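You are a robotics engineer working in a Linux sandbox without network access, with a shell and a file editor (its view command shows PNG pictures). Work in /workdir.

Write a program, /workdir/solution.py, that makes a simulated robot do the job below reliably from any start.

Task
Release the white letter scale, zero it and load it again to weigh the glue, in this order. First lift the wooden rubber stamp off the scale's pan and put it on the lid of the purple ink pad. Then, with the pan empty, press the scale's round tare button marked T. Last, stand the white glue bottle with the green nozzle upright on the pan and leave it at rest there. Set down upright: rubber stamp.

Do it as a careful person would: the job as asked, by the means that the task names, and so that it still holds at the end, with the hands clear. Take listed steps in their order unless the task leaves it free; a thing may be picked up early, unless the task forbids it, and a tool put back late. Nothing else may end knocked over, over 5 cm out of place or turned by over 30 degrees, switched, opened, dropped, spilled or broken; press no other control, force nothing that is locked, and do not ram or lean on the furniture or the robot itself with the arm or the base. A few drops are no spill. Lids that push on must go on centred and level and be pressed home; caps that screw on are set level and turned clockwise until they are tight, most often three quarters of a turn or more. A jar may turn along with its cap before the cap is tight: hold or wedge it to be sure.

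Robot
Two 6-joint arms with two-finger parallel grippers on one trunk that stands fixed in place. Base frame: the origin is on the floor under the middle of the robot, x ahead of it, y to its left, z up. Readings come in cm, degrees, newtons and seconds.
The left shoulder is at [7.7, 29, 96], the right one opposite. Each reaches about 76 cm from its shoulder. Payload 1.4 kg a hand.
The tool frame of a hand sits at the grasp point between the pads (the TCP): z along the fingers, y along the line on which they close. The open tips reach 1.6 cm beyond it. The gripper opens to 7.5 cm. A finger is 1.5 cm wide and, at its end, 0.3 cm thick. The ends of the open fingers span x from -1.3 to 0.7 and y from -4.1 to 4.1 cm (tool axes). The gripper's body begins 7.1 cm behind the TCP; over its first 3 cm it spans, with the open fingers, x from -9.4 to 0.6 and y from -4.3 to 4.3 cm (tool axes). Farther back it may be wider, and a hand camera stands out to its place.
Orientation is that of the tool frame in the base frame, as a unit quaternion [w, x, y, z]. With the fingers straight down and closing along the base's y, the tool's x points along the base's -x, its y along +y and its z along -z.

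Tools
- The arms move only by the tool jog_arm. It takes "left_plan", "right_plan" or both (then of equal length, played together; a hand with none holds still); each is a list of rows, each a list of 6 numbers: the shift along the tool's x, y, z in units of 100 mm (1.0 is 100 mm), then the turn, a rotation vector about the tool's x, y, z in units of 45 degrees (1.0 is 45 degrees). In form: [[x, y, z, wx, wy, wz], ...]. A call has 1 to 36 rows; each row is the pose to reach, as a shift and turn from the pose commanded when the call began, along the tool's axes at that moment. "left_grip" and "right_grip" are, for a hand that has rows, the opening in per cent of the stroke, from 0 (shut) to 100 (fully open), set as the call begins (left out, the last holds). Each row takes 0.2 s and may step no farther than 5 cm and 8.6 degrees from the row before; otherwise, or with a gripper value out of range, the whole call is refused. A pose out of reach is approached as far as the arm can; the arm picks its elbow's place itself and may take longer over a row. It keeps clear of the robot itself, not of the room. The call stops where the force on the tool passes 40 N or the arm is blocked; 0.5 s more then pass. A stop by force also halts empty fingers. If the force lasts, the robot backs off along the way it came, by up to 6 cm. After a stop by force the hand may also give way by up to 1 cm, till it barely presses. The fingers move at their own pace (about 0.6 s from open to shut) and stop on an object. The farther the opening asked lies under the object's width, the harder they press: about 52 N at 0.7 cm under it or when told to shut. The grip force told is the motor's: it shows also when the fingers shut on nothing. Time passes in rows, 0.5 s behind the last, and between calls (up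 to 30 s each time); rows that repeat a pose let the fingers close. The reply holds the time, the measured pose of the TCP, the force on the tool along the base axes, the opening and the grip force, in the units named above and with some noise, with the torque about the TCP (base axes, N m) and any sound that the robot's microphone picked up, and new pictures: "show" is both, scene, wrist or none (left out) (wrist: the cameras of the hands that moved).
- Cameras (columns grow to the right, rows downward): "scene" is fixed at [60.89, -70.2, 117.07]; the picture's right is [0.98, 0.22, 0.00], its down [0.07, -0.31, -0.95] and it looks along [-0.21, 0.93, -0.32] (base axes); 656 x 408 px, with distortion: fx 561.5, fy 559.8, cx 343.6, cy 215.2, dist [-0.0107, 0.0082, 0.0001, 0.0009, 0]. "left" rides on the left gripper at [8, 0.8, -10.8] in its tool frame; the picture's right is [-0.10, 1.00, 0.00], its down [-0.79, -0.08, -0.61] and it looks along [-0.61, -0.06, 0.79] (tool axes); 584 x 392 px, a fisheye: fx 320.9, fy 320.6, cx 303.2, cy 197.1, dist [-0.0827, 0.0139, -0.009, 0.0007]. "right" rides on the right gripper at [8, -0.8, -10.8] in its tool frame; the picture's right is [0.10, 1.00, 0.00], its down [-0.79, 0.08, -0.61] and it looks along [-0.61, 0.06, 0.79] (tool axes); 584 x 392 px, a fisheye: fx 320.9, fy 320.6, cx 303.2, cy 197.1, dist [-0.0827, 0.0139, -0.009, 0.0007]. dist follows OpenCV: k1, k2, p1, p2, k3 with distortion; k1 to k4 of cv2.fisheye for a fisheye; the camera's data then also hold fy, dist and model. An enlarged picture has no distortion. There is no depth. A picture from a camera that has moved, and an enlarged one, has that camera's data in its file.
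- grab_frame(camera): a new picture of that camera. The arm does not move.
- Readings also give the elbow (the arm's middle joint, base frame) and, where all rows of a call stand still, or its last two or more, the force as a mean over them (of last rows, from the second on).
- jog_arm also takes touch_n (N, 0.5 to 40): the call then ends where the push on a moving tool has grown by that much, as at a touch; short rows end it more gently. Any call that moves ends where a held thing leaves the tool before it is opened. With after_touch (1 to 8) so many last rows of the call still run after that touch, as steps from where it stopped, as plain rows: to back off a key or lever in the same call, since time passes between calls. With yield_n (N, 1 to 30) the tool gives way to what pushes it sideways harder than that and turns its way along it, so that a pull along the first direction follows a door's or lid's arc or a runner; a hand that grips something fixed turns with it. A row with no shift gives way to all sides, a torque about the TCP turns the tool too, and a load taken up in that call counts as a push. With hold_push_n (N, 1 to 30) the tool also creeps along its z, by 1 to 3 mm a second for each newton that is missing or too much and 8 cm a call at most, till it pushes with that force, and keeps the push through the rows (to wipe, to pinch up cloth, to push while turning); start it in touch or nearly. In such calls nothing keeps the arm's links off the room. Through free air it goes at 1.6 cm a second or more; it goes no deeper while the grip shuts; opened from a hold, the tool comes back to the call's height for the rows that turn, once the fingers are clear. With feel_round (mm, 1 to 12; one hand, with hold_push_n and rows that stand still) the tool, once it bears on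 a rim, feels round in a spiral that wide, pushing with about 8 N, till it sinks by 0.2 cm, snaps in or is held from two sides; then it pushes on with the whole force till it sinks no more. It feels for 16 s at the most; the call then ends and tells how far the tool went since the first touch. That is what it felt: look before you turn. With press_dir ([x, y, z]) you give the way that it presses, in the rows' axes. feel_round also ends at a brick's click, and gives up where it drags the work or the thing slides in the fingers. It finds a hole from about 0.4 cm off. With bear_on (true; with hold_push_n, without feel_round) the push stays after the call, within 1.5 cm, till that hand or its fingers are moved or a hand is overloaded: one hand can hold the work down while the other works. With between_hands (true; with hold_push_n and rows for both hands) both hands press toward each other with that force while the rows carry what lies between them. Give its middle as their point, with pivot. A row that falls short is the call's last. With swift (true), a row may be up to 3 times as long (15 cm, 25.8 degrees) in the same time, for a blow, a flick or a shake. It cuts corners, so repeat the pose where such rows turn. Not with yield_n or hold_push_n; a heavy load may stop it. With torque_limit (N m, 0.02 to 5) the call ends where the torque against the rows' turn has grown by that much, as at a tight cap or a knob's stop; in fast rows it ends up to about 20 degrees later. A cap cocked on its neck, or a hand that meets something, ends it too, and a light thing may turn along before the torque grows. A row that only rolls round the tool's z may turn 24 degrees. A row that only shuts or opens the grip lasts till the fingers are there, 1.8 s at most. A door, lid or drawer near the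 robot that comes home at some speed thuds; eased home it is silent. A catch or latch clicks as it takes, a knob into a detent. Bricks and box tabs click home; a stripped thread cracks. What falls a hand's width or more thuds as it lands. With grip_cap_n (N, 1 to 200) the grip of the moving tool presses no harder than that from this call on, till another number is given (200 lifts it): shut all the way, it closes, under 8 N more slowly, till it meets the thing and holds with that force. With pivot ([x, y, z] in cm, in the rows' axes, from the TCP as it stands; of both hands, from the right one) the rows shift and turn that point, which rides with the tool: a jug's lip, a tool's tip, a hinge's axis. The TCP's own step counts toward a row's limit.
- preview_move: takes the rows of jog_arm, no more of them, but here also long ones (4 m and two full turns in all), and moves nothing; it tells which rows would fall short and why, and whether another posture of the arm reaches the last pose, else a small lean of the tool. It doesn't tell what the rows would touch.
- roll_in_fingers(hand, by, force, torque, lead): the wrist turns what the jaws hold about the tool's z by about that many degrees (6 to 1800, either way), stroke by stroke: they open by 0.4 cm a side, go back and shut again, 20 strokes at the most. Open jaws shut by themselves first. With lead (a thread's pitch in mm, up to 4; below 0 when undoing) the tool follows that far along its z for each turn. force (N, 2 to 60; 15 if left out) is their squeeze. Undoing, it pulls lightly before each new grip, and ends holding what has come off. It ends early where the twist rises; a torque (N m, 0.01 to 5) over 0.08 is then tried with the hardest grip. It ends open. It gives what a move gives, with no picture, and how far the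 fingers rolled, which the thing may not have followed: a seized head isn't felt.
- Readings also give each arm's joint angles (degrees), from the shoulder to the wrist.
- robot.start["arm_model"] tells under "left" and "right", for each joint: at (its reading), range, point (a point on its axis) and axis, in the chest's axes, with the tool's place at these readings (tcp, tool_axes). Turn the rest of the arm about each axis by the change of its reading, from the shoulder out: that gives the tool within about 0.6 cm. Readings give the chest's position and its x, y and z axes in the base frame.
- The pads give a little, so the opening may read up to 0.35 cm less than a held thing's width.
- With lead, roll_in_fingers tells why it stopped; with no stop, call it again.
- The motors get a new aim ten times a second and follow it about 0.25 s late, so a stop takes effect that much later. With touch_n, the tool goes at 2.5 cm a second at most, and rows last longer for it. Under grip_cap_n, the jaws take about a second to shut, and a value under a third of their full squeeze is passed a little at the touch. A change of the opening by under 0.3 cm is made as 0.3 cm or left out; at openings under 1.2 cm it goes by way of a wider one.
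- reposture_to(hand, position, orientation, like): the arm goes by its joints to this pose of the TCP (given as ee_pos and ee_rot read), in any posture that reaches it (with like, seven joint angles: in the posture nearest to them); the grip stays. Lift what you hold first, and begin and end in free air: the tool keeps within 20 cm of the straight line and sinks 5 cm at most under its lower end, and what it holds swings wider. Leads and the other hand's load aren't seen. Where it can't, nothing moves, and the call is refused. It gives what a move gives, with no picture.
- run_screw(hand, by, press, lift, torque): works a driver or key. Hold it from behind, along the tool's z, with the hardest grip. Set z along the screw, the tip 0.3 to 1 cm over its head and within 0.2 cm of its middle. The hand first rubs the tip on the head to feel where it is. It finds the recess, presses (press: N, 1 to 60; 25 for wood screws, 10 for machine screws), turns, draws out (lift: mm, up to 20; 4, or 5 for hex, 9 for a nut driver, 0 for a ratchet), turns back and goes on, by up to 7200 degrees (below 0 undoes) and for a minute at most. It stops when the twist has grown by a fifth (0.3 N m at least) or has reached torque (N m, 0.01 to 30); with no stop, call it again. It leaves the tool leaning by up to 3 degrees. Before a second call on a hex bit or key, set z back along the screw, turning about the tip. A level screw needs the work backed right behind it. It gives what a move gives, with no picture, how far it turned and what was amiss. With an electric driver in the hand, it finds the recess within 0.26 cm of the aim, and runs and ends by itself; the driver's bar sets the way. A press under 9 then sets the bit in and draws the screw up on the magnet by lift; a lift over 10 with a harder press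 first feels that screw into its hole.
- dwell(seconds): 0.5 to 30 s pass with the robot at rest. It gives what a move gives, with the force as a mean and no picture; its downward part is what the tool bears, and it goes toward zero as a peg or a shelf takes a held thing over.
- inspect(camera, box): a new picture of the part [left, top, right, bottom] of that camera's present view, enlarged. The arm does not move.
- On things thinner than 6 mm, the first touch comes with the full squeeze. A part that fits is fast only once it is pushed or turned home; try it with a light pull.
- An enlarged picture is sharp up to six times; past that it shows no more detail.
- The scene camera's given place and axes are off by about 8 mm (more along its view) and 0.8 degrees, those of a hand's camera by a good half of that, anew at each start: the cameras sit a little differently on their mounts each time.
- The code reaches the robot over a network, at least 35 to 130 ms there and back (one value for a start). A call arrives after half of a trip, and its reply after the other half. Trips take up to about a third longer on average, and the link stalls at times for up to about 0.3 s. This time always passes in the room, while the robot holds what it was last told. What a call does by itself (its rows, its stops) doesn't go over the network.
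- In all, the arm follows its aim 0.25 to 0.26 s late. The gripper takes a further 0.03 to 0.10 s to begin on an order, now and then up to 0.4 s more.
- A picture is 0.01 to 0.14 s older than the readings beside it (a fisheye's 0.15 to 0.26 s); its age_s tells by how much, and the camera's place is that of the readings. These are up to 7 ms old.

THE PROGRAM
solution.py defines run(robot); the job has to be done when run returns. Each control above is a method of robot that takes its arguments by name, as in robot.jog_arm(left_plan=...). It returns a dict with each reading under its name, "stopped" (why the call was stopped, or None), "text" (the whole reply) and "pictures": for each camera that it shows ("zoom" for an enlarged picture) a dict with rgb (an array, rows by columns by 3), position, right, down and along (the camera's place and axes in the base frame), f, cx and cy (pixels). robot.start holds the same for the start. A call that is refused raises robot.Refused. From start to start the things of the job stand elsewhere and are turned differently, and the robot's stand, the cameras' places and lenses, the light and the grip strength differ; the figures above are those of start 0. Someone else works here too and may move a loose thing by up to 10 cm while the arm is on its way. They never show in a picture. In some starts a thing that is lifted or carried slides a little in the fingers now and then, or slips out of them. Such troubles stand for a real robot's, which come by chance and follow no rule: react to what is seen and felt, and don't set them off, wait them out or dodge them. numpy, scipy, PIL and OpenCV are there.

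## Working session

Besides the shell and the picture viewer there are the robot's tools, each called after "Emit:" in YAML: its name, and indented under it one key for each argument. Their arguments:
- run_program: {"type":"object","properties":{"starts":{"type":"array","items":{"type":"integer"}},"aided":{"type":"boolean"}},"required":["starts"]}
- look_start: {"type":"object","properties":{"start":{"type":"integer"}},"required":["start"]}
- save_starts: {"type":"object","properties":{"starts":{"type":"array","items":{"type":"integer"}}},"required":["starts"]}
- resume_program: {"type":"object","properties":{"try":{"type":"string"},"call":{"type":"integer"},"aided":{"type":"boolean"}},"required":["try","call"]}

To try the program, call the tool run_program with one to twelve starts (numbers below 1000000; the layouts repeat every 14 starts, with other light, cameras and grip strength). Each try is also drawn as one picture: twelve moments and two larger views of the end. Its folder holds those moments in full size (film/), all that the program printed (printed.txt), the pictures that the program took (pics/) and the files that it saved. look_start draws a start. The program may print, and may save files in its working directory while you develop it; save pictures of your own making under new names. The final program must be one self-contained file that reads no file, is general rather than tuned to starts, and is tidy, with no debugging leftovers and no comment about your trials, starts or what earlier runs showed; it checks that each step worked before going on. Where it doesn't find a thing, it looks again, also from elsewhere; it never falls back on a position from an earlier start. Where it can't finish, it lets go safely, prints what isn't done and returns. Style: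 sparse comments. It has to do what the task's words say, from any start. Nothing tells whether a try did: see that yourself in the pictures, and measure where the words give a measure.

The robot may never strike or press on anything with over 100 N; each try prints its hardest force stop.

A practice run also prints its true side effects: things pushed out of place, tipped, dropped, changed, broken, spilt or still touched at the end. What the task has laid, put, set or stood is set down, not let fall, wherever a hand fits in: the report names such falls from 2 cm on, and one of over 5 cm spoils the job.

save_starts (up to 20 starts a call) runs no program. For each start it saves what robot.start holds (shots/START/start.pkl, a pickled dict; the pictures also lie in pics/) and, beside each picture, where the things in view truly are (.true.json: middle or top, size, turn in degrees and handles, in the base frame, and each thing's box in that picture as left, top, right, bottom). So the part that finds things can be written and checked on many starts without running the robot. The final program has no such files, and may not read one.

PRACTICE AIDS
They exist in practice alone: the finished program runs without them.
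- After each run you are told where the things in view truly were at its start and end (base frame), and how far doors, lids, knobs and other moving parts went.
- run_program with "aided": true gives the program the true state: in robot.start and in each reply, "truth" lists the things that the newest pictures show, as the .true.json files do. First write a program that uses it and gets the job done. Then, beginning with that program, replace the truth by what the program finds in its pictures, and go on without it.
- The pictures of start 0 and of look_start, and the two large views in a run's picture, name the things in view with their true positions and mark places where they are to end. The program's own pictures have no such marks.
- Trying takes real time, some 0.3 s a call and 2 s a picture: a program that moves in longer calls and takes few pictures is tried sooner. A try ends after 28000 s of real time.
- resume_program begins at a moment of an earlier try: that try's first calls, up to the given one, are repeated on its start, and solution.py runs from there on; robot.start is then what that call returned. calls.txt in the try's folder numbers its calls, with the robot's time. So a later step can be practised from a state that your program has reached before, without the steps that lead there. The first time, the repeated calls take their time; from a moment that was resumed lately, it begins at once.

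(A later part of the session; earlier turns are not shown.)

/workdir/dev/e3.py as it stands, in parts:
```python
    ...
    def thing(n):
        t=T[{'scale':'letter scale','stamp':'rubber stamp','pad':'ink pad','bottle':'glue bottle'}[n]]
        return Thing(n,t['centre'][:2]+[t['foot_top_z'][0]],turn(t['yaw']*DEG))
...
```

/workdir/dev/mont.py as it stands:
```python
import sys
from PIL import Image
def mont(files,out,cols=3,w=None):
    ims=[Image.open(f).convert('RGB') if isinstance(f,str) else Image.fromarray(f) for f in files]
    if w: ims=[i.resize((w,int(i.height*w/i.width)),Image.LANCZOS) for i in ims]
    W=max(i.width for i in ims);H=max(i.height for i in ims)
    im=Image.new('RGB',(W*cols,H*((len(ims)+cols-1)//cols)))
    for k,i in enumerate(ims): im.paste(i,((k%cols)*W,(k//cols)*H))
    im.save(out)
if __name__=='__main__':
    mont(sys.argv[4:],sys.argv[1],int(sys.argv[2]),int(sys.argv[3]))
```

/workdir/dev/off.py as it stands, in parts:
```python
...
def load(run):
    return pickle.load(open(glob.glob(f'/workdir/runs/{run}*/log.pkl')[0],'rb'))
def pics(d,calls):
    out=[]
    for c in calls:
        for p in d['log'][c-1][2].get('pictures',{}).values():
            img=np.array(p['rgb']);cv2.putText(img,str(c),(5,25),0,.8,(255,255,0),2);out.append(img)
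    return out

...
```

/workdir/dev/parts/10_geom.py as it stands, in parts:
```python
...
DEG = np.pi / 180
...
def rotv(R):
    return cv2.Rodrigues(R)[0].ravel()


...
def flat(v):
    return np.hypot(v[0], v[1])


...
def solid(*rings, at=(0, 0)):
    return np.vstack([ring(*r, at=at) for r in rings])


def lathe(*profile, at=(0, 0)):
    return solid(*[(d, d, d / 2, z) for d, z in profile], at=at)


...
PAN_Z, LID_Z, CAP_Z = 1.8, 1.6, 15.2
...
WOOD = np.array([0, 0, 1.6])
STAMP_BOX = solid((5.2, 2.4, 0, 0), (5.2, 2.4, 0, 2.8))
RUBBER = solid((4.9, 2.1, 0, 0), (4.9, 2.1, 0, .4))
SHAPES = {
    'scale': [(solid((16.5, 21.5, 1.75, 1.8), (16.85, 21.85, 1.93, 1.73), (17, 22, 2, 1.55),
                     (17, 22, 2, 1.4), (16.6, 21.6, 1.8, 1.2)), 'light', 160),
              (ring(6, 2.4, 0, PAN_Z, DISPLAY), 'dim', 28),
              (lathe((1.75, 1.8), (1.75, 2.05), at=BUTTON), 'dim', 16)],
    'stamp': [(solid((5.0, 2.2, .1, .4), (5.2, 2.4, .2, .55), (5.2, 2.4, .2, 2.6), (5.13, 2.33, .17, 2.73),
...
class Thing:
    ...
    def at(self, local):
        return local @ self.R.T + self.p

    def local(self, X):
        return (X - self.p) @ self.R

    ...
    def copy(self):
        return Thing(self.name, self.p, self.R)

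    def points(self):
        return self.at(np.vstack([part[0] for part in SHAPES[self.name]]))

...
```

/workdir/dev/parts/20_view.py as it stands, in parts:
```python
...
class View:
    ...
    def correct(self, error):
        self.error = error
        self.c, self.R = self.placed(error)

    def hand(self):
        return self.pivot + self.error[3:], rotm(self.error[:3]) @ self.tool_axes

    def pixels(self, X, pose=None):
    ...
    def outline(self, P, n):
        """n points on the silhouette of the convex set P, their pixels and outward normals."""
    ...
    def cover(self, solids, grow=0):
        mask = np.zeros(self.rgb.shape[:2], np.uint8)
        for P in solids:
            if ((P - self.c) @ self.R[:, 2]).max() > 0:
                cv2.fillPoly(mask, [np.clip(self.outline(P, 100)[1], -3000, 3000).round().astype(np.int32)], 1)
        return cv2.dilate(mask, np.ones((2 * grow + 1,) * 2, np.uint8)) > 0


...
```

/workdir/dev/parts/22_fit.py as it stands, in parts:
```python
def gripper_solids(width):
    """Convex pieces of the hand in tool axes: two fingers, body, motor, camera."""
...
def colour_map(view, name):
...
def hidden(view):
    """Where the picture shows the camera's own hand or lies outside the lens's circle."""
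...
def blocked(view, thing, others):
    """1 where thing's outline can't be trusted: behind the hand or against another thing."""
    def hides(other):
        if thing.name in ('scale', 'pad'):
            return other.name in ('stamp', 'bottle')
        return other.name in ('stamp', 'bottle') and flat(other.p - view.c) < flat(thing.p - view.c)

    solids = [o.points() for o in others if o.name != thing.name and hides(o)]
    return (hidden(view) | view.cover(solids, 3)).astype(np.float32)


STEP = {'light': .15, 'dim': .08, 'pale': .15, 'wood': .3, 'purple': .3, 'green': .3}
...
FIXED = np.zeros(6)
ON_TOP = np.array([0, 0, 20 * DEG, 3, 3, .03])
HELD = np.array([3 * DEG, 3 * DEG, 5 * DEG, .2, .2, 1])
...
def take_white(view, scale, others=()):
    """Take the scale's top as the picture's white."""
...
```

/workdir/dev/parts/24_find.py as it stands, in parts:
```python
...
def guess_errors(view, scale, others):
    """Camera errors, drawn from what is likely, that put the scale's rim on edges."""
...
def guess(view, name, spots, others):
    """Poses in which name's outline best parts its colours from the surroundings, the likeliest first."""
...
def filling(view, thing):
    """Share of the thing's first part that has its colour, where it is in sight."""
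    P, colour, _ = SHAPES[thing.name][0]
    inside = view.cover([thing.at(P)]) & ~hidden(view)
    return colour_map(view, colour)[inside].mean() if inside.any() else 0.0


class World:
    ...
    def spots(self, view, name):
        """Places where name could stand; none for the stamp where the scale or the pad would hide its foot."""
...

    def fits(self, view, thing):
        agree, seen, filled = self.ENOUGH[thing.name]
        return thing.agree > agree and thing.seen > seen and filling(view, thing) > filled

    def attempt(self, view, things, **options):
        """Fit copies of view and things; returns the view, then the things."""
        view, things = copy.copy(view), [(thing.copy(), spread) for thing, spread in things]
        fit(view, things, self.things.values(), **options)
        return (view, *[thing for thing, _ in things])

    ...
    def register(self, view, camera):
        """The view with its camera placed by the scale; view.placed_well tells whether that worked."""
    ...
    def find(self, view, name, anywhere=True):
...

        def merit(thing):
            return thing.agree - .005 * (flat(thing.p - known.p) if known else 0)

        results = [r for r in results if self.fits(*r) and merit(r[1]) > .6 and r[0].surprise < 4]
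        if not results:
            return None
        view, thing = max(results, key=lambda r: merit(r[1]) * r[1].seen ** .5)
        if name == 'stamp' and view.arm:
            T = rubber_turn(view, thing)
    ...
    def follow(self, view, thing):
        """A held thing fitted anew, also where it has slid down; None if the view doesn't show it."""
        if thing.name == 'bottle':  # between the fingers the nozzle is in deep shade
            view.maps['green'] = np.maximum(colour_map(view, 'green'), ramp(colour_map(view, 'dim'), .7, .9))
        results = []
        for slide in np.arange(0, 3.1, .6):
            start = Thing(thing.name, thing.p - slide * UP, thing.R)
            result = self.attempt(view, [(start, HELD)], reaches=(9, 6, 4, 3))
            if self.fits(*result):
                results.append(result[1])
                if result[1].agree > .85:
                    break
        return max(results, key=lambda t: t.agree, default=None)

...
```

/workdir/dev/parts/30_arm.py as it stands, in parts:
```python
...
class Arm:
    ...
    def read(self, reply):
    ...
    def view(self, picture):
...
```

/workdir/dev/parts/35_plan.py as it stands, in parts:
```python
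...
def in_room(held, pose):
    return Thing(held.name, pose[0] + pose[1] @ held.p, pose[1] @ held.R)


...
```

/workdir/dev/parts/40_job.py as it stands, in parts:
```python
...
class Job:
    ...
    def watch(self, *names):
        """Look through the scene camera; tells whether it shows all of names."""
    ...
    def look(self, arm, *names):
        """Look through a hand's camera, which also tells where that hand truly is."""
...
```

```bash
cd /workdir/dev; cat > hook.py <<'E'


import pickle, time, traceback
np.set_printoptions(precision=2, suppress=True, linewidth=200)
CLOCK = [0, 0]
import io
NOTES = io.StringIO()


def note(*a):
    print(f'[{CLOCK[1]}|{CLOCK[0]:.0f}]', *[f'{x:.2f}' if isinstance(x, (float, np.floating)) else x for x in a], file=NOTES)


def report(job, view, names):
    W = job.world
    note('look', view.arm.hand if view.arm else 'scene', f'ok{int(getattr(view, "placed_well", 0))}',
         *[f'{n}={W[n].p.round(1)} y{W[n].yaw / DEG:.0f} a{W[n].agree:.2f} s{W[n].seen:.2f}' + ('' if W[n].upright else ' LYING') if n in job.seen else n + '=NONE' for n in names],
         *([f'e{np.linalg.norm(view.error[:3]) / DEG:.1f}'] if view.arm else []))


TRUTH = {}
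SNAPS = {}


def truth(name, thing, W, job=None, arm=None):
    if job and TRUTH: job.robot.grab_frame(camera=arm.hand)
    t = TRUTH.get({'stamp': 'rubber stamp', 'bottle': 'glue bottle'}[name])
    return f'z {thing.p[2] - W.table:.2f} true {t["foot_top_z"][0] - 76:.2f}' if t else ''


def _snap(job, arm, names):
    tup = lambda t: t and (t.name, t.p.copy(), t.R.copy())
    SNAPS[CLOCK[1] + 1] = copy.deepcopy(dict(
        names=names, hand=arm and arm.hand, scene=job.scene, white=job.world.white, table=job.world.table,
        things=[tup(t) for t in job.world.things.values()], held=arm and tup(arm.held),
        arm=arm and {k: getattr(arm, k) for k in 'state cov q width mount_shift calibrated surveyed read_p read_R'.split()}))


_look, _watch = Job.look, Job.watch
Job.look = lambda job, arm, *names, **k: (_snap(job, arm, names), _look(job, arm, *names, **k))[1]
Job.watch = lambda job, *names, **k: (_snap(job, None, names), _watch(job, *names, **k))[1]


class Proxy:
    def __init__(s, robot):
        s.robot, s.start, s.Refused, s.log = robot, robot.start, robot.Refused, []

    def __getattr__(s, name):
        def call(**k):
            r = getattr(s.robot, name)(**k)
            CLOCK[0] = r.get('clock', CLOCK[0]); CLOCK[1] += 1
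            for t in r.get('truth') or []: TRUTH[t['name']] = t
            s.log.append((name, k, r))
            if r.get('heard'): note('HEARD', r['heard'])
            return r
        return call


_run = run


def run(robot):
    p = Proxy(robot)
    try:
        _run(p)
    except Exception:
        print(traceback.format_exc()[-700:])
    open('notes.txt', 'w').write(NOTES.getvalue())
    pickle.dump(dict(start=p.start, log=p.log, snaps=SNAPS), open('log.pkl', 'wb'))
E
cat > replay.py <<'E'
import sys,os,glob,pickle
run=sys.argv[1]
src=''.join(open(f).read() for f in sorted(glob.glob('/workdir/dev/parts/*.py')))+open('/workdir/dev/hook.py').read()
d=pickle.load(open(f'/workdir/runs/{run}/log.pkl','rb'))
class R:
    class Refused(Exception): pass
    start=d['start'];i=0
    def __getattr__(s,name):
        def call(**k):
            n,_,r=d['log'][s.i];s.i+=1
            assert n==name,(s.i,n,name)
            return r
        return call
os.chdir(f'/workdir/runs/{run}')
G={};exec(src,G);G['run'](R())
E
for r in 008_start4 008_start6 008_start9 007_start1; do cp -r ../runs/$r/log.pkl /tmp/$r.pkl; cp ../runs/$r/notes.txt /tmp/$r.txt; done
nproc; for r in 008_start4 008_start6 008_start9; do (OMP_NUM_THREADS=1 python replay.py $r | tail -2) & done; wait; ls -la ../runs/008*/log.pkl /tmp/008*.pkl
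```

```text
2
Trying again: the stamp is not on the lid yet.
Done.
Trying again: the stamp is not on the lid yet.
Not done: put the stamp on the ink pad; press the tare button; stand the glue on the pan.
Trying again: the bottle is not where it was.
Not done: stand the glue on the pan.
-rw-r--r-- 1 agent agent 46469951 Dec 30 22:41 ../runs/008_start4/log.pkl
-rw-r--r-- 1 agent agent 43641670 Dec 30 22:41 ../runs/008_start6/log.pkl
-rw-r--r-- 1 agent agent 13825434 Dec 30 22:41 ../runs/008_start9/log.pkl
-rw-r--r-- 1 agent agent 46323895 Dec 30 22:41 /tmp/008_start4.pkl
-rw-r--r-- 1 agent agent 43511543 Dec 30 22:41 /tmp/008_start6.pkl
-rw-r--r-- 1 agent agent 13791657 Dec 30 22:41 /tmp/008_start9.pklcp: cannot stat '../runs/007_start1/notes.txt': No such file or directory
```

```bash
cd /workdir/dev; rm /tmp/00*.pkl; df -h /workdir | tail -1; cat > redo.py <<'E'
import glob,pickle,json,sys,time
import numpy as np
np.set_printoptions(precision=2,suppress=True,linewidth=170)
exec(''.join(open(f).read() for f in sorted(glob.glob('/workdir/dev/parts/*.py'))))
from mont import mont
QUIET=[False]
def note(*a):
    if not QUIET[0]: print(*[f'{x:.2f}' if isinstance(x,(float,np.floating)) else x for x in a])
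def report(job, view, names):
    W = job.world
    note('look', view.arm.hand if view.arm else 'scene', f'ok{int(getattr(view, "placed_well", 0))}',
         *[f'{n}={W[n].p.round(1)} y{W[n].yaw / DEG:.0f} a{W[n].agree:.2f} s{W[n].seen:.2f}' + ('' if W[n].upright else ' LYING') if n in job.seen else n + '=NONE' for n in names],
         *([f'e{np.linalg.norm(view.error[:3]) / DEG:.1f}'] if view.arm else []))
def load(run): return pickle.load(open(glob.glob(f'/workdir/runs/{run}*/log.pkl')[0],'rb'))
class Rep:
    class Refused(Exception): pass
    def __init__(s,d,i): s.d,s.i,s.start=d,i,d['start']
    def __getattr__(s,name):
        def call(**k):
            n,_,r=s.d['log'][s.i];s.i+=1
            assert n==name,(s.i,n,name)
            return r
        return call
def restore(d,call):
    s=copy.deepcopy(d['snaps'][call]);job=Job(Rep(d,call-1))
    W=job.world;W.things={t[0]:Thing(*t) for t in s['things']};W.white,W.table,job.scene=s['white'],s['table'],s['scene']
    arm=None
    if s['hand']:
        arm=job.arms[s['hand']=='right'];arm.__dict__.update(s['arm']);arm.held=s['held'] and Thing(*s['held'])
    return job,arm,s['names']
def redo(d,call):
    job,arm,names=restore(d,call)
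    if arm: job.look(arm,*names)
    else: job.watch(*names)
    return job,arm
def draw(v,things,grip=False,img=None,col=(255,0,255)):
    img=v.rgb.copy() if img is None else img
    S=[t.at(P) for t in things for P,_,_ in SHAPES[t.name]]
    if grip and v.arm: p,R=v.hand();S+=[p+P@R.T for P in gripper_solids(v.width)[:3]]
    for P in S:
        for p in v.outline(P,70)[1]:
            if abs(p).max()<3000: cv2.circle(img,(int(p[0]*16),int(p[1]*16)),12,col,-1,cv2.LINE_AA,4)
    return img
def grey(m): return np.dstack([np.clip(m*255,0,255).astype(np.uint8)]*3)
def pics(d,calls):
    out=[]
    for c in calls:
        for p in d['log'][c-1][2].get('pictures',{}).values():
            img=np.array(p['rgb']);cv2.putText(img,str(c),(5,25),0,.8,(255,255,0),2);out.append(img)
    return out
E
cat > v3.py <<'E'
from redo import *
out=[]
for run,call,name,col in (('008_start9',25,'stamp','wood'),('008_start9',28,'stamp','wood'),('008_start4',100,'bottle','green'),('008_start6',68,'stamp','wood')):
    d=load(run)
    job,arm=redo(d,call);W=job.world;v=job.view
    t0=in_room(arm.held,v.hand()) if arm.held else W[name]
    v2,t=W.attempt(v,[(t0,HELD if arm.held else ON_TOP)])
    print(t.p-t0.p,t.agree,t.seen,t.parts,filling(v2,t),v2.surprise)
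    out+=[draw(v2,[t]),grey(colour_map(v,col))]
mont(out,'a.png',4,440)
E
python v3.py
```

```text
/dev/vda        252G  2.8G   79G   4% /
look right ok1 stamp=NONE e4.4
[-0.27  0.78  0.  ] 0.08571428571428572 1.0 [0.09] 0.6359863 0.042891408994003934
rubber [-0.25 -0.51 -1.28 -0.69]
look right ok1 stamp=[59.8 -1.  77.5] y81 a0.63 s1.00 e3.7
[ 0.    0.01 -0.  ] 0.6285714285714286 1.0 [0.63] 0.78010905 0.03366294671348544
look left ok0 bottle=NONE e2.5
[ 0.22 -0.23  0.  ] 0.6557377049180327 0.5545454545454546 [0.47 0.3 ] 0.5821489 0.4740897116450183
look left ok1 pad=NONE e2.3
[ 0.01 -0.01  0.17] 0.9696969696969697 0.4714285714285714 [0.46] 0.83309567 0.01687359058034399
```

View /workdir/dev/a.png

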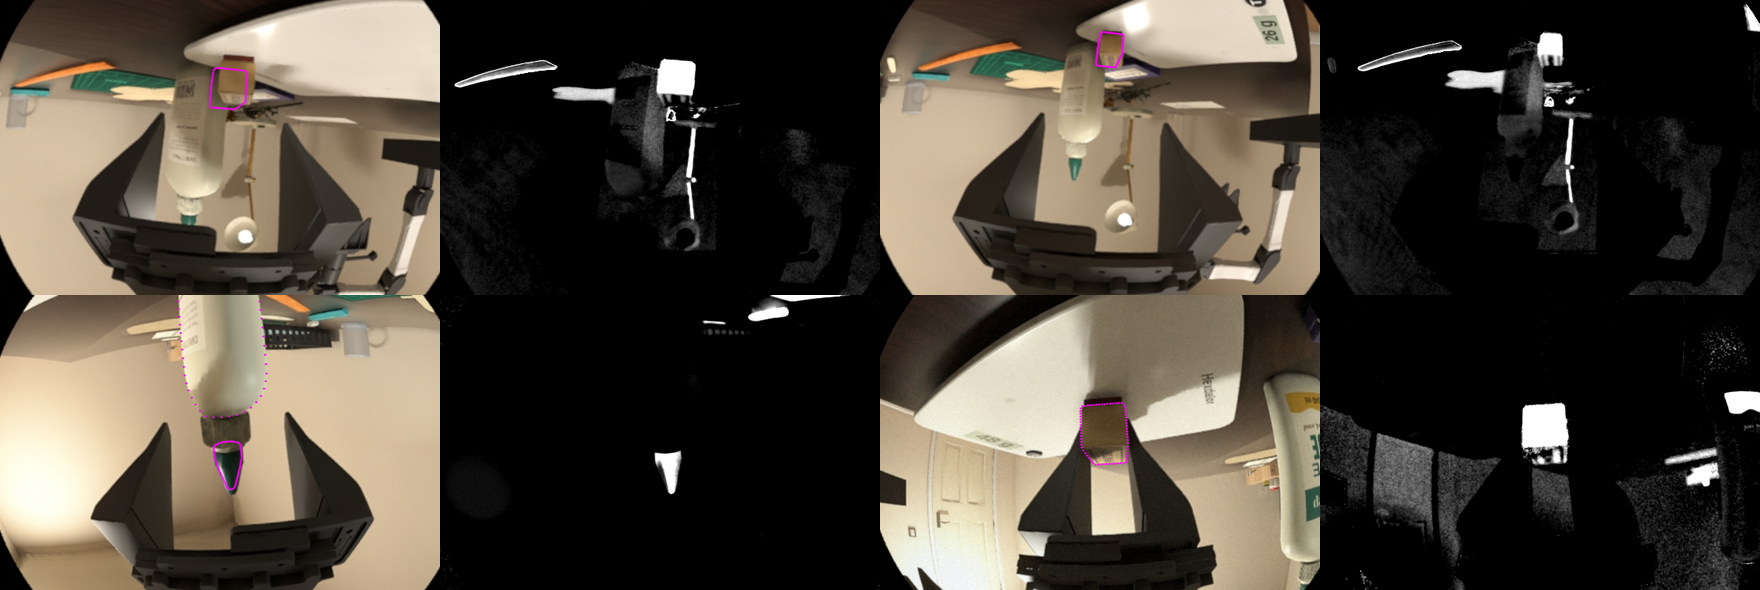

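```bash
cd /workdir/dev; python - <<'E'
import re
def sub(f,a,b):
    s=open('parts/'+f).read(); assert s.count(a)==1,(f,a,s.count(a)); open('parts/'+f,'w').write(s.replace(a,b))
sub('10_geom.py',"RUBBER = solid((4.9, 2.1, 0, 0), (4.9, 2.1, 0, .4))\n","RUBBER = solid((4.9, 2.1, 0, 0), (4.9, 2.1, 0, .4))\nCAP = np.vstack([lathe((2.85, 14.3), (2.85, 16.05)), lathe((1.8, 16.4))])\n")
sub('22_fit.py',"""    solids = [o.points() for o in others if o.name != thing.name and hides(o)]
""","""    solids = [o.points() for o in others if o.name != thing.name and hides(o)]
    if thing.name == 'bottle' and 0 < thing.local(view.c)[2] < CAP_Z + 2:
        solids.append(thing.at(CAP))
""")
sub('24_find.py',"    inside = view.cover([thing.at(P)]) & ~hidden(view)\n","    inside = view.cover([thing.at(P)]) & (blocked(view, thing, ()) == 0)\n")
sub('24_find.py',"""    def fits(self, view, thing):
        agree, seen, filled = self.ENOUGH[thing.name]
        return thing.agree > agree and thing.seen > seen and filling(view, thing) > filled
""","""    def fits(self, view, thing, share=1.0):
        agree, seen, filled = np.array(self.ENOUGH[thing.name]) * share
        return thing.agree > agree and thing.seen > seen and filling(view, thing) > filled
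""")
sub('24_find.py',"""        def merit(thing):
            return thing.agree - .005 * (flat(thing.p - known.p) if known else 0)

        results = [r for r in results if self.fits(*r) and merit(r[1]) > .6 and r[0].surprise < 4]
        if not results:
            return None
        view, thing = max(results, key=lambda r: merit(r[1]) * r[1].seen ** .5)
""","""        def doubt(thing):
            return np.interp(flat(thing.p - known.p), [1, 4, 14, 20], [.75, 1, 1.1, 1.6]) if known else 1.0

        results = [r for r in results if self.fits(*r, doubt(r[1])) and r[0].surprise < 4]
        if not results:
            return None
        view, thing = max(results, key=lambda r: r[1].agree * (r[1].seen / doubt(r[1])) ** .5)
""")
sub('24_find.py',"""            if self.fits(*result):
                results.append(result[1])""","""            if self.fits(*result, .7) and result[1].agree > .62:
                results.append(result[1])""")
E
cat > v4.py <<'E'
from redo import *
for run in sys.argv[1:]:
    d=load(run);old={l.split('|')[0][1:]:l.strip() for l in open(glob.glob(f'/workdir/runs/{run}*/notes.txt')[0]) if '] look' in l}
    for c,s in d['snaps'].items():
        if not s['names']: continue
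        QUIET[0]=True
        job,arm=redo(d,c);W=job.world
        new=' '.join(f'{n}={W[n].p.round(1)} y{W[n].yaw / DEG:.0f} a{W[n].agree:.2f} s{W[n].seen:.2f}' + ('' if W[n].upright else ' LYING') if n in job.seen else n + '=NONE' for n in s['names'])
        o=old.get(str(c),old.get(str(c+1),''))
        if new not in o: print(run,o,'\n      ->',new)
E
(python v4.py 008_start9 008_start6 > /tmp/a.txt &  python v4.py 008_start4 > /tmp/b.txt; wait); cat /tmp/a.txt; head -30 /tmp/b.txt
```

```text
008_start9 [19|20] look right ok1 stamp=[59.6 -0.7 77.5] y88 a0.80 s1.00 e4.2 
      -> stamp=[59.6 -0.6 77.5] y88 a0.80 s1.00
008_start9 [31|32] look right ok1 stamp=[79.3 19.5 75.7] y4 a0.74 s1.00 e3.9 
      -> stamp=[59.6 -1.1 77.5] y80 a0.59 s1.00
008_start6 [74|71] look left ok1 pad=NONE e2.4 
      -> pad=[63.  13.5 77.1] y122 a0.93 s0.28
008_start6 [121|130] look right ok0 bottle=[70.7  1.5 77. ] y24 a0.82 s0.55 e2.5 
      -> bottle=[70.9  1.6 77. ] y25 a0.98 s0.38
008_start6 [124|132] look right ok0 bottle=[70.   1.3 77.1] y19 a0.68 s0.48 e2.4 
      -> bottle=[70.1  1.3 77. ] y24 a0.93 s0.27
008_start6 [159|165] look right ok0 bottle=[57.  -4.9 78.9] y24 a0.85 s0.56 e2.8 
      -> bottle=[57.2 -4.8 78.9] y24 a1.00 s0.38
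008_start4 [44|42] look right ok1 pad=NONE e4.6 
      -> pad=[58.6 11.1 75.1] y139 a0.56 s0.90
008_start4 [97|94] look left ok0 bottle=[69.9  3.9 75.1] y139 a0.88 s0.65 e2.5 
      -> bottle=[69.9  3.8 75.1] y139 a0.98 s0.49
008_start4 [100|97] look left ok0 bottle=NONE e2.5 
      -> bottle=[70.2  3.6 75.1] y136 a0.84 s0.39
008_start4 [103|101] look left ok0 bottle=[70.   3.8 75.1] y139 a0.90 s0.71 e2.5 
      -> bottle=[70.1  3.8 75.1] y139 a0.98 s0.54
008_start4 [109|106] look left ok0 bottle=[69.8  3.5 75.1] y139 a0.87 s0.68 e2.6 
      -> bottle=[69.8  3.5 75.1] y139 a0.96 s0.51
008_start4 [113|110] look left ok0 bottle=NONE e2.6 
      -> bottle=[70.   3.6 75.1] y137 a0.85 s0.37
008_start4 [116|114] look left ok0 bottle=[70.   3.8 75.1] y139 a0.90 s0.73 e2.7 
      -> bottle=[70.1  3.7 75.1] y139 a1.00 s0.55
008_start4 [122|119] look left ok0 bottle=[69.8  3.8 75.1] y139 a0.86 s0.66 e2.6 
      -> bottle=[69.8  3.8 75.1] y139 a0.98 s0.49
008_start4 [127|124] look left ok0 bottle=NONE e2.6 
      -> bottle=[70.1  3.6 75.1] y136 a0.86 s0.39
008_start4 [130|127] look left ok0 bottle=[70.   3.7 75.1] y139 a0.88 s0.73 e2.5 
      -> bottle=[70.2  3.6 75.1] y138 a0.98 s0.55
008_start4 [137|134] look left ok0 bottle=[69.7  3.5 75.1] y139 a0.86 s0.67 e2.6 
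      -> bottle=[69.7  3.5 75.1] y138 a0.98 s0.50
008_start4 [140|137] look left ok0 bottle=NONE e2.6 
      -> bottle=[70.   3.4 75.1] y136 a0.86 s0.38
008_start4 [143|140] look left ok0 bottle=[69.9  3.7 75.1] y139 a0.87 s0.71 e2.5 
      -> bottle=[70.   3.6 75.1] y138 a0.98 s0.54
008_start4 [149|146] look left ok0 bottle=[69.8  3.9 75.1] y139 a0.86 s0.66 e2.6 
      -> bottle=[69.8  3.9 75.1] y139 a0.98 s0.50
008_start4 [152|149] look left ok0 bottle=NONE e2.6 
      -> bottle=[70.2  3.7 75.1] y136 a0.83 s0.38
```

```bash
cd /workdir/dev; cat > v3.py <<'E'
from redo import *
out=[]
d=load('008_start9')
for call in (12,22,25,31):
    job,arm,names=restore(d,call);W=job.world;k=W['stamp'].copy()
    job.look(arm);v=job.view
    print(call,v.c,np.sqrt(np.diag(v.cov))*[57,57,57,1,1,1])
    gs=guess(v,'stamp',W.spots(v,'stamp'),W.things.values())
    best=None
    for g in [k]+gs:
        v2,t=W.attempt(v,[(g,ON_TOP)],reaches=(8,5,3,3));print('  ',g.p,t.p,round(t.yaw/DEG),t.agree,filling(v2,t),v2.surprise)
        if flat(t.p-k.p)<4 and (best is None or t.agree>best[1].agree): best=v2,t
    v2,t=best
    u,w=v.pixels(k.at(WOOD)).astype(int);w=max(w,60)
    crop=lambda im:cv2.resize(im[w-60:w+60,u-80:u+80],None,fx=3,fy=3,interpolation=cv2.INTER_CUBIC)
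    out+=[crop(v.rgb),crop(draw(v2,[t,W['scale']])),crop(grey(colour_map(v,'wood')))]
mont(out,'a.png',3,400)
E
python v3.py; grep -A14 -i "truly\|true" ../runs/008_start9/*.txt | head -5; ls ../runs/008_start9
```

```text
look right ok1 e3.6
12 [ 55.55 -24.04  86.26] [0.29 0.28 0.35 0.09 0.09 0.12]
   [59.7  -0.75 77.51] [59.49 -0.87 77.51] 88 0.8428571428571429 0.8237259 0.0181660714946021
   [59.6  -0.6  77.51] [59.58 -0.9  77.51] 86 0.7428571428571429 0.8340955 0.11354599329224087
   [74.6  21.6  75.71] [75.53 22.21 75.71] 18 0.5576923076923077 0.8434404 0.19371129690895045
   [80.   21.   75.71] [79.34 20.22 75.71] 166 0.38571428571428573 0.8510194 0.017486749769715336
look right ok1 e5.2
22 [ 59.27 -25.4   85.97] [0.3  0.32 0.32 0.14 0.13 0.17]
   [59.59 -0.65 77.51] [59.99 -0.37 77.51] 83 0.8 0.79015666 0.08118334540059777
   [59.6  -1.2  77.51] [59.98 -0.37 77.51] 83 0.7857142857142857 0.79217696 0.11032250855243833
   [81.2  21.   75.71] [81.19 20.88 75.71] 4 0.5714285714285714 0.77643675 0.2332953352827465
   [72.8  21.   75.71] [72.65 21.46 75.71] 30 0.6086956521739131 0.7323279 0.08016235757529676
look right ok1 e4.4
25 [ 58.23 -18.68  82.43] [0.41 0.53 0.44 0.29 0.2  0.22]
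   [59.99 -0.37 77.51] [59.72  0.41 77.51] 81 0.08571428571428572 0.63556683 0.03526483637821005
   [59.   -2.4  77.51] [59.35 -1.95 77.51] 78 0.45714285714285713 0.7038274 0.016947113341063195
   [75.8  15.6  75.71] [76.64 16.75 75.71] 161 0.37142857142857144 0.58283013 0.3175211761219561
   [71.6  19.2  75.71] [71.96 19.43 75.71] 56 0.09375 0.57774806 0.07009710598068128
look right ok1 e3.9
31 [ 56.22 -24.93  84.96] [0.26 0.27 0.3  0.09 0.1  0.13]
   [59.75 -1.05 77.51] [59.6  -1.11 77.51] 80 0.5714285714285714 0.79449105 0.010323117085928701
   [79.4  19.2  75.71] [79.33 19.48 75.71] 4 0.7428571428571429 0.7415485 0.07439400847590427
   [74.   20.4  75.71] [75.35 20.84 75.71] -6 0.6111111111111112 0.7408709 0.06953529920798178
   [59.6  -1.8  77.51] [59.6  -1.1  77.51] 80 0.5857142857142857 0.7958884 0.03830475967886861
calls.txt
film
film.png
log.pkl
notes.txt
pics
printed.txt
solution.py
```

View /workdir/dev/a.png

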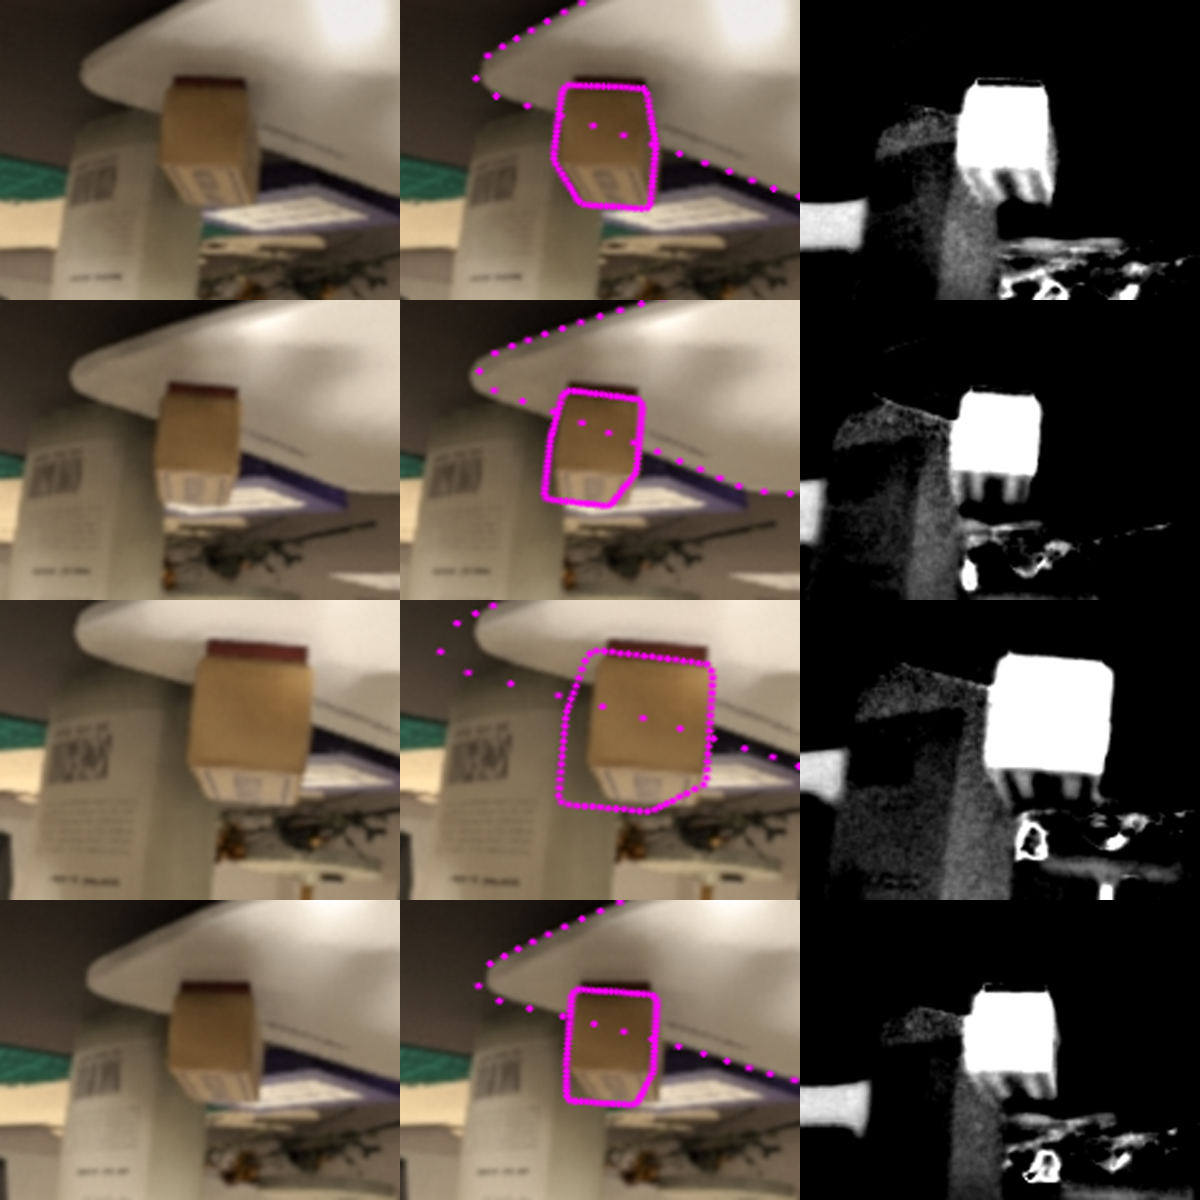

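```bash
cd /workdir/dev; cat > v3.py <<'E'
from redo import *
out=[]
d=load('008_start9')
for call in (22,25):
    job,arm,names=restore(d,call);W=job.world;k=W['scale'].copy()
    v=arm.look();print('prior',v.error*[57,57,57,1,1,1],np.sqrt(np.diag(v.cov))*[57,57,57,1,1,1])
    img=draw(v,[k],col=(0,255,0))
    take_white(v,k,W.things.values())
    for error in [v.error,*guess_errors(v,k,W.things.values())]:
        t=copy.copy(v);t.correct(error)
        v2,s=W.attempt(t,[(k,FIXED)],prior=(v.error,v.cov));print('  ',v2.error*[57,57,57,1,1,1],s.agree,s.seen,v2.surprise)
    v2=W.register(v,'right');print('post',v2.error*[57,57,57,1,1,1],W['scale'].p-k.p)
    out+=[draw(v2,[W['scale']],img=img)[:200]]
mont(out,'a.png',1,1168)
E
python v3.py
```

```text
prior [-1.17  3.95 -0.76 -1.37  1.28 -1.02] [0.72 0.97 0.56 0.37 0.3  0.34]
   [-1.15  3.96 -0.76 -1.36  1.28 -1.02] 0.047619047619047616 0.8235294117647058 0.045841443022755154
   [-1.8   4.75 -0.97 -1.56  0.67 -1.87] 0.9405405405405406 0.9068627450980392 3.1488242828367894
   [-1.8   4.75 -0.97 -1.56  0.67 -1.87] 0.9405405405405406 0.9068627450980392 3.14963348159142
   [-1.8   4.75 -0.97 -1.56  0.67 -1.87] 0.9456521739130435 0.9019607843137255 3.1479899693898017
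post [-1.8   4.75 -0.97 -1.56  0.67 -1.87] [0. 0. 0.]
prior [-2.05  4.52 -1.26 -1.51  0.55 -2.03] [0.62 0.88 0.56 0.35 0.28 0.33]
   [-1.39  4.06 -0.76 -1.57  0.82 -1.64] 0.43333333333333335 0.4411764705882353 1.6347150352780107
   [-0.85  4.27 -0.74 -1.6   0.89 -1.36] 0.7738095238095238 0.4117647058823529 2.5967467337346033
   [-0.85  4.27 -0.74 -1.6   0.89 -1.36] 0.7738095238095238 0.4117647058823529 2.5977622380048677
   [-0.85  4.27 -0.74 -1.6   0.89 -1.36] 0.7738095238095238 0.4117647058823529 2.5968516962781165
post [-0.85  4.27 -0.74 -1.6   0.89 -1.36] [0. 0. 0.]
```

View /workdir/dev/a.png

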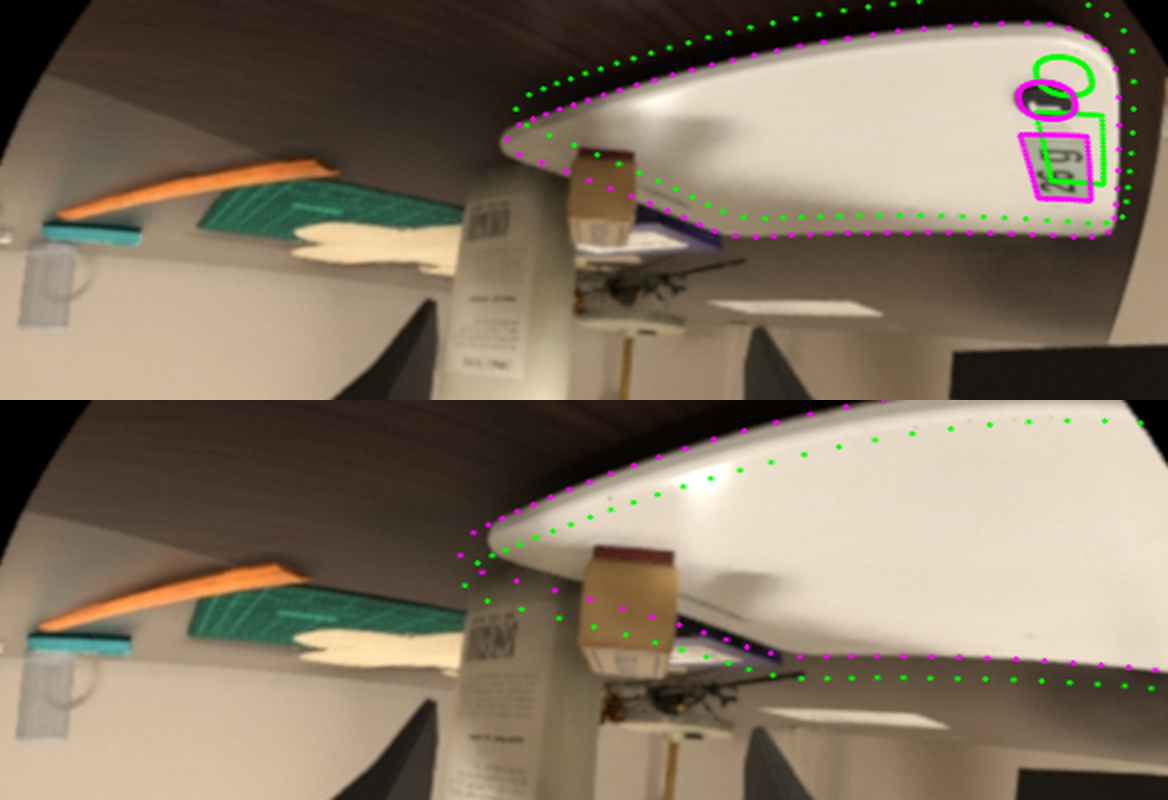

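```bash
cd /workdir/dev; cat > v5.py <<'E'
from redo import *
QUIET[0]=True
for run in sys.argv[1:]:
    d=load(run)
    for c,s in d['snaps'].items():
        if not s['hand'] or c>125: continue
        job,arm,names=restore(d,c)
        v=arm.look();e0=v.error.copy()
        dp=v.pivot-arm.read_p;dr=rotv(v.tool_axes@arm.read_R.T)/DEG
        job.robot.i=c-1
        try: job.look(arm)
        except Exception as e: continue
        v=job.view
        if v.placed_well: print(run,c,'drift',dp,dr.round(1),'age',v.picture.get('age_s'),'| innov',((v.error-e0)*[57,57,57,1,1,1]).round(1), 'held' if arm.held else '')
E
python v5.py 008_start9 008_start6
```

```text
008_start9 6 drift [ 0.03  0.02 -0.  ] [-0.1  0.   0. ] age 0.242 | innov [-1.   2.2 -1.3 -1.4  0.8 -0. ] 
008_start9 8 drift [ 0.   -0.03 -0.01] [-0.1 -0.1  0.2] age 0.227 | innov [-0.3 -0.2 -0.1  0.5 -0.  -0.6] 
008_start9 12 drift [-0.05 -0.06  0.01] [-0.  -0.1  0. ] age 0.24 | innov [-0.3 -0.2  0.  -0.3  0.2  0.1] 
008_start9 19 drift [-0.02 -0.02  0.11] [-0.1 -0.4 -0. ] age 0.24 | innov [-0.2  0.6 -0.  -0.2 -0.  -0.2] 
008_start9 22 drift [-0.06 -0.03  0.32] [-0.1 -0.3  0. ] age 0.227 | innov [-0.6  0.8 -0.2 -0.2 -0.6 -0.9] 
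008_start9 25 drift [-0.05 -0.05  0.02] [-0.1  0.   0. ] age 0.223 | innov [ 1.2 -0.3  0.5 -0.1  0.3  0.7] 
008_start9 28 drift [-0.07 -0.05  0.  ] [ 0. -0.  0.] age 0.236 | innov [-0.1 -0.8  0.1  0.3  0.3  0.2] 
008_start9 31 drift [-0.08 -0.   -0.03] [-0.1 -0.1 -0. ] age 0.222 | innov [-0.1  0.1 -0.3  0.1 -0.3  0. ] 
008_start9 32 drift [-0.08 -0.   -0.04] [-0.1 -0.1 -0. ] age 0.231 | innov [-0.  -0.2 -0.   0.   0.   0.1] 
008_start9 33 drift [-0.09  0.01 -0.03] [-0.1 -0.1 -0. ] age 0.228 | innov [-0.  -0.1 -0.   0.  -0.   0. ] 
008_start9 34 drift [-0.09  0.02 -0.03] [-0.1 -0.1  0. ] age 0.216 | innov [-0. -0. -0.  0. -0.  0.] 
008_start9 35 drift [-0.1   0.02 -0.02] [-0.1 -0.1  0. ] age 0.229 | innov [-0. -0. -0.  0. -0.  0.] 
008_start9 36 drift [-0.1   0.03 -0.01] [-0.2 -0.1  0. ] age 0.24 | innov [-0. -0. -0.  0. -0.  0.] 
008_start6 6 drift [-0.02 -0.   -0.01] [-0.  -0.1 -0. ] age 0.183 | innov [-0.2 -1.3 -2.   2.8 -1.6  0.6] 
008_start6 8 drift [-0.04 -0.04 -0.05] [-0.  0.  0.] age 0.168 | innov [-0.2  0.1 -0.3  0.3 -0.1  0.4] 
008_start6 12 drift [-0.06 -0.02 -0.03] [-0.  -0.1  0. ] age 0.197 | innov [ 0.3  0.2  0.2 -0.1  0.1 -0. ] 
008_start6 17 drift [-0.05 -0.03 -0.05] [ 0.  0. -0.] age 0.195 | innov [ 0.2  0.1  0.2 -0.1  0.1 -0. ] 
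008_start6 20 drift [-0.05 -0.05 -0.05] [-0.1  0.  -0. ] age 0.195 | innov [-0.1 -0.   0.  -0.   0.  -0. ] 
008_start6 25 drift [-0.04 -0.01  0.  ] [ 0.1 -0.   0.1] age 0.167 | innov [-0.1 -0.  -0.   0.  -0.1 -0. ] held
008_start6 27 drift [-0.03 -0.06 -0.06] [-0.  -0.   0.1] age 0.175 | innov [ 0.   0.1  0.  -0.   0.  -0.1] held
008_start6 29 drift [-0.04 -0.05 -0.07] [0.  0.1 0. ] age 0.191 | innov [ 0. -0.  0.  0.  0.  0.] held
008_start6 31 drift [-0.02 -0.06 -0.06] [0.  0.1 0. ] age 0.183 | innov [-0.1 -0.2 -0.1  0.1 -0.1  0. ] held
008_start6 33 drift [-0.06 -0.03 -0.07] [-0.1 -0.  -0. ] age 0.17 | innov [ 0.2  0.1  0.  -0.  -0.2  0. ] held
008_start6 43 drift [-0.02 -0.05 -0.06] [ 0.  -0.1  0.1] age 0.199 | innov [ 0.1  0.  -0.   0.  -0.   0.1] 
008_start6 44 drift [-0.02 -0.05 -0.06] [ 0.  -0.1  0.1] age 0.173 | innov [ 0.  0. -0.  0. -0.  0.] 
008_start6 48 drift [ 0.01 -0.02 -0.03] [ 0.1 -0.  -0. ] age 0.209 | innov [ 0.5 -1.2 -1.9  2.7 -0.8  0.9] 
008_start6 50 drift [ 0.02  0.01 -0.04] [ 0. -0. -0.] age 0.224 | innov [ 0.4  0.2 -0.2 -0.1  0.1 -0.2] 
008_start6 53 drift [ 0.03  0.   -0.05] [ 0.1 -0.1 -0. ] age 0.203 | innov [-0.  -0.2  0.   0.5 -0.7 -0.3] 
008_start6 57 drift [ 0.05  0.12 -0.06] [-0.  -0.1  0.1] age 0.232 | innov [-0.7  0.4 -0.3 -0.3 -0.3  0.2] 
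008_start6 59 drift [ 0.1   0.05 -0.03] [-0.1 -0.2  0.1] age 0.215 | innov [ 0.2 -0.   0.3  0.1  0.3 -0. ] 
008_start6 61 drift [ 0.08  0.05 -0.12] [-0.  -0.1  0. ] age 0.208 | innov [ 0.1  0.  -0.   0.1  0.1  0.1] 
008_start6 68 drift [ 0.11  0.03 -0.08] [ 0. -0. -0.] age 0.212 | innov [ 0.2  0.1 -0.1 -0.  -0.  -0.1] held
008_start6 70 drift [ 0.02 -0.02 -0.03] [-0.  -0.1 -0.1] age 0.205 | innov [ 0.1  0.1 -0.  -0.  -0.  -0.1] held
008_start6 72 drift [ 0.09  0.02 -0.05] [ 0.1 -0.1  0. ] age 0.234 | innov [-0.1 -0.  -0.   0.  -0.   0.1] held
008_start6 74 drift [ 0.05  0.02 -0.09] [ 0.1 -0.1 -0. ] age 0.224 | innov [-0.1 -0.  -0.2 -0.1 -0.2  0.1] held
008_start6 76 drift [ 0.05  0.02 -0.03] [-0.  -0.   0.1] age 0.23 | innov [-0.2  0.2 -0.  -0.1  0.  -0. ] held
008_start6 78 drift [ 0.04  0.04 -0.01] [-0.  -0.  -0.1] age 0.233 | innov [-0.3 -0.1 -0.   0.  -0.1  0.1] held
008_start6 80 drift [ 0.05  0.04 -0.03] [ 0.1 -0.1  0. ] age 0.21 | innov [-0.2 -0.1  0.1  0.1  0.1  0. ] held
008_start6 82 drift [ 0.02  0.03 -0.07] [ 0.1 -0.   0.1] age 0.206 | innov [-0.2 -0.   0.   0.1  0.1  0. ] held
008_start6 93 drift [ 0.02  0.02 -0.05] [ 0.1 -0.   0. ] age 0.213 | innov [-0.3 -0.2 -0.1  0.1 -0.1  0.1] 
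008_start6 97 drift [-0.03  0.02 -0.01] [ 0.  -0.1  0.1] age 0.184 | innov [-0.  -0.1 -0.4 -0.1 -0.4  0. ] 
008_start6 99 drift [-0.01 -0.    0.  ] [-0.1 -0.1 -0.1] age 0.193 | innov [ 0.  -0.1 -0.   0.  -0.   0. ] 
008_start6 102 drift [-0.01 -0.03 -0.01] [ 0. -0. -0.] age 0.18 | innov [ 0.  -0.1  0.1  0.   0.   0. ] 
008_start6 110 drift [-0.01 -0.08  0.02] [0.1 0.1 0.1] age 0.18 | innov [-0.   0.   0.  -0.   0.  -0.1] 
008_start6 115 drift [ 0.01  0.01 -0.03] [ 0.2 -0.1  0. ] age 0.235 | innov [ 0.3 -0.   0.1  0.1 -0.1 -0.3] 
008_start6 119 drift [-0.05 -0.03 -0.04] [ 0.1 -0.   0.1] age 0.197 | innov [-0.1  0.3  0.1 -0.2 -0.  -0.1] 
```

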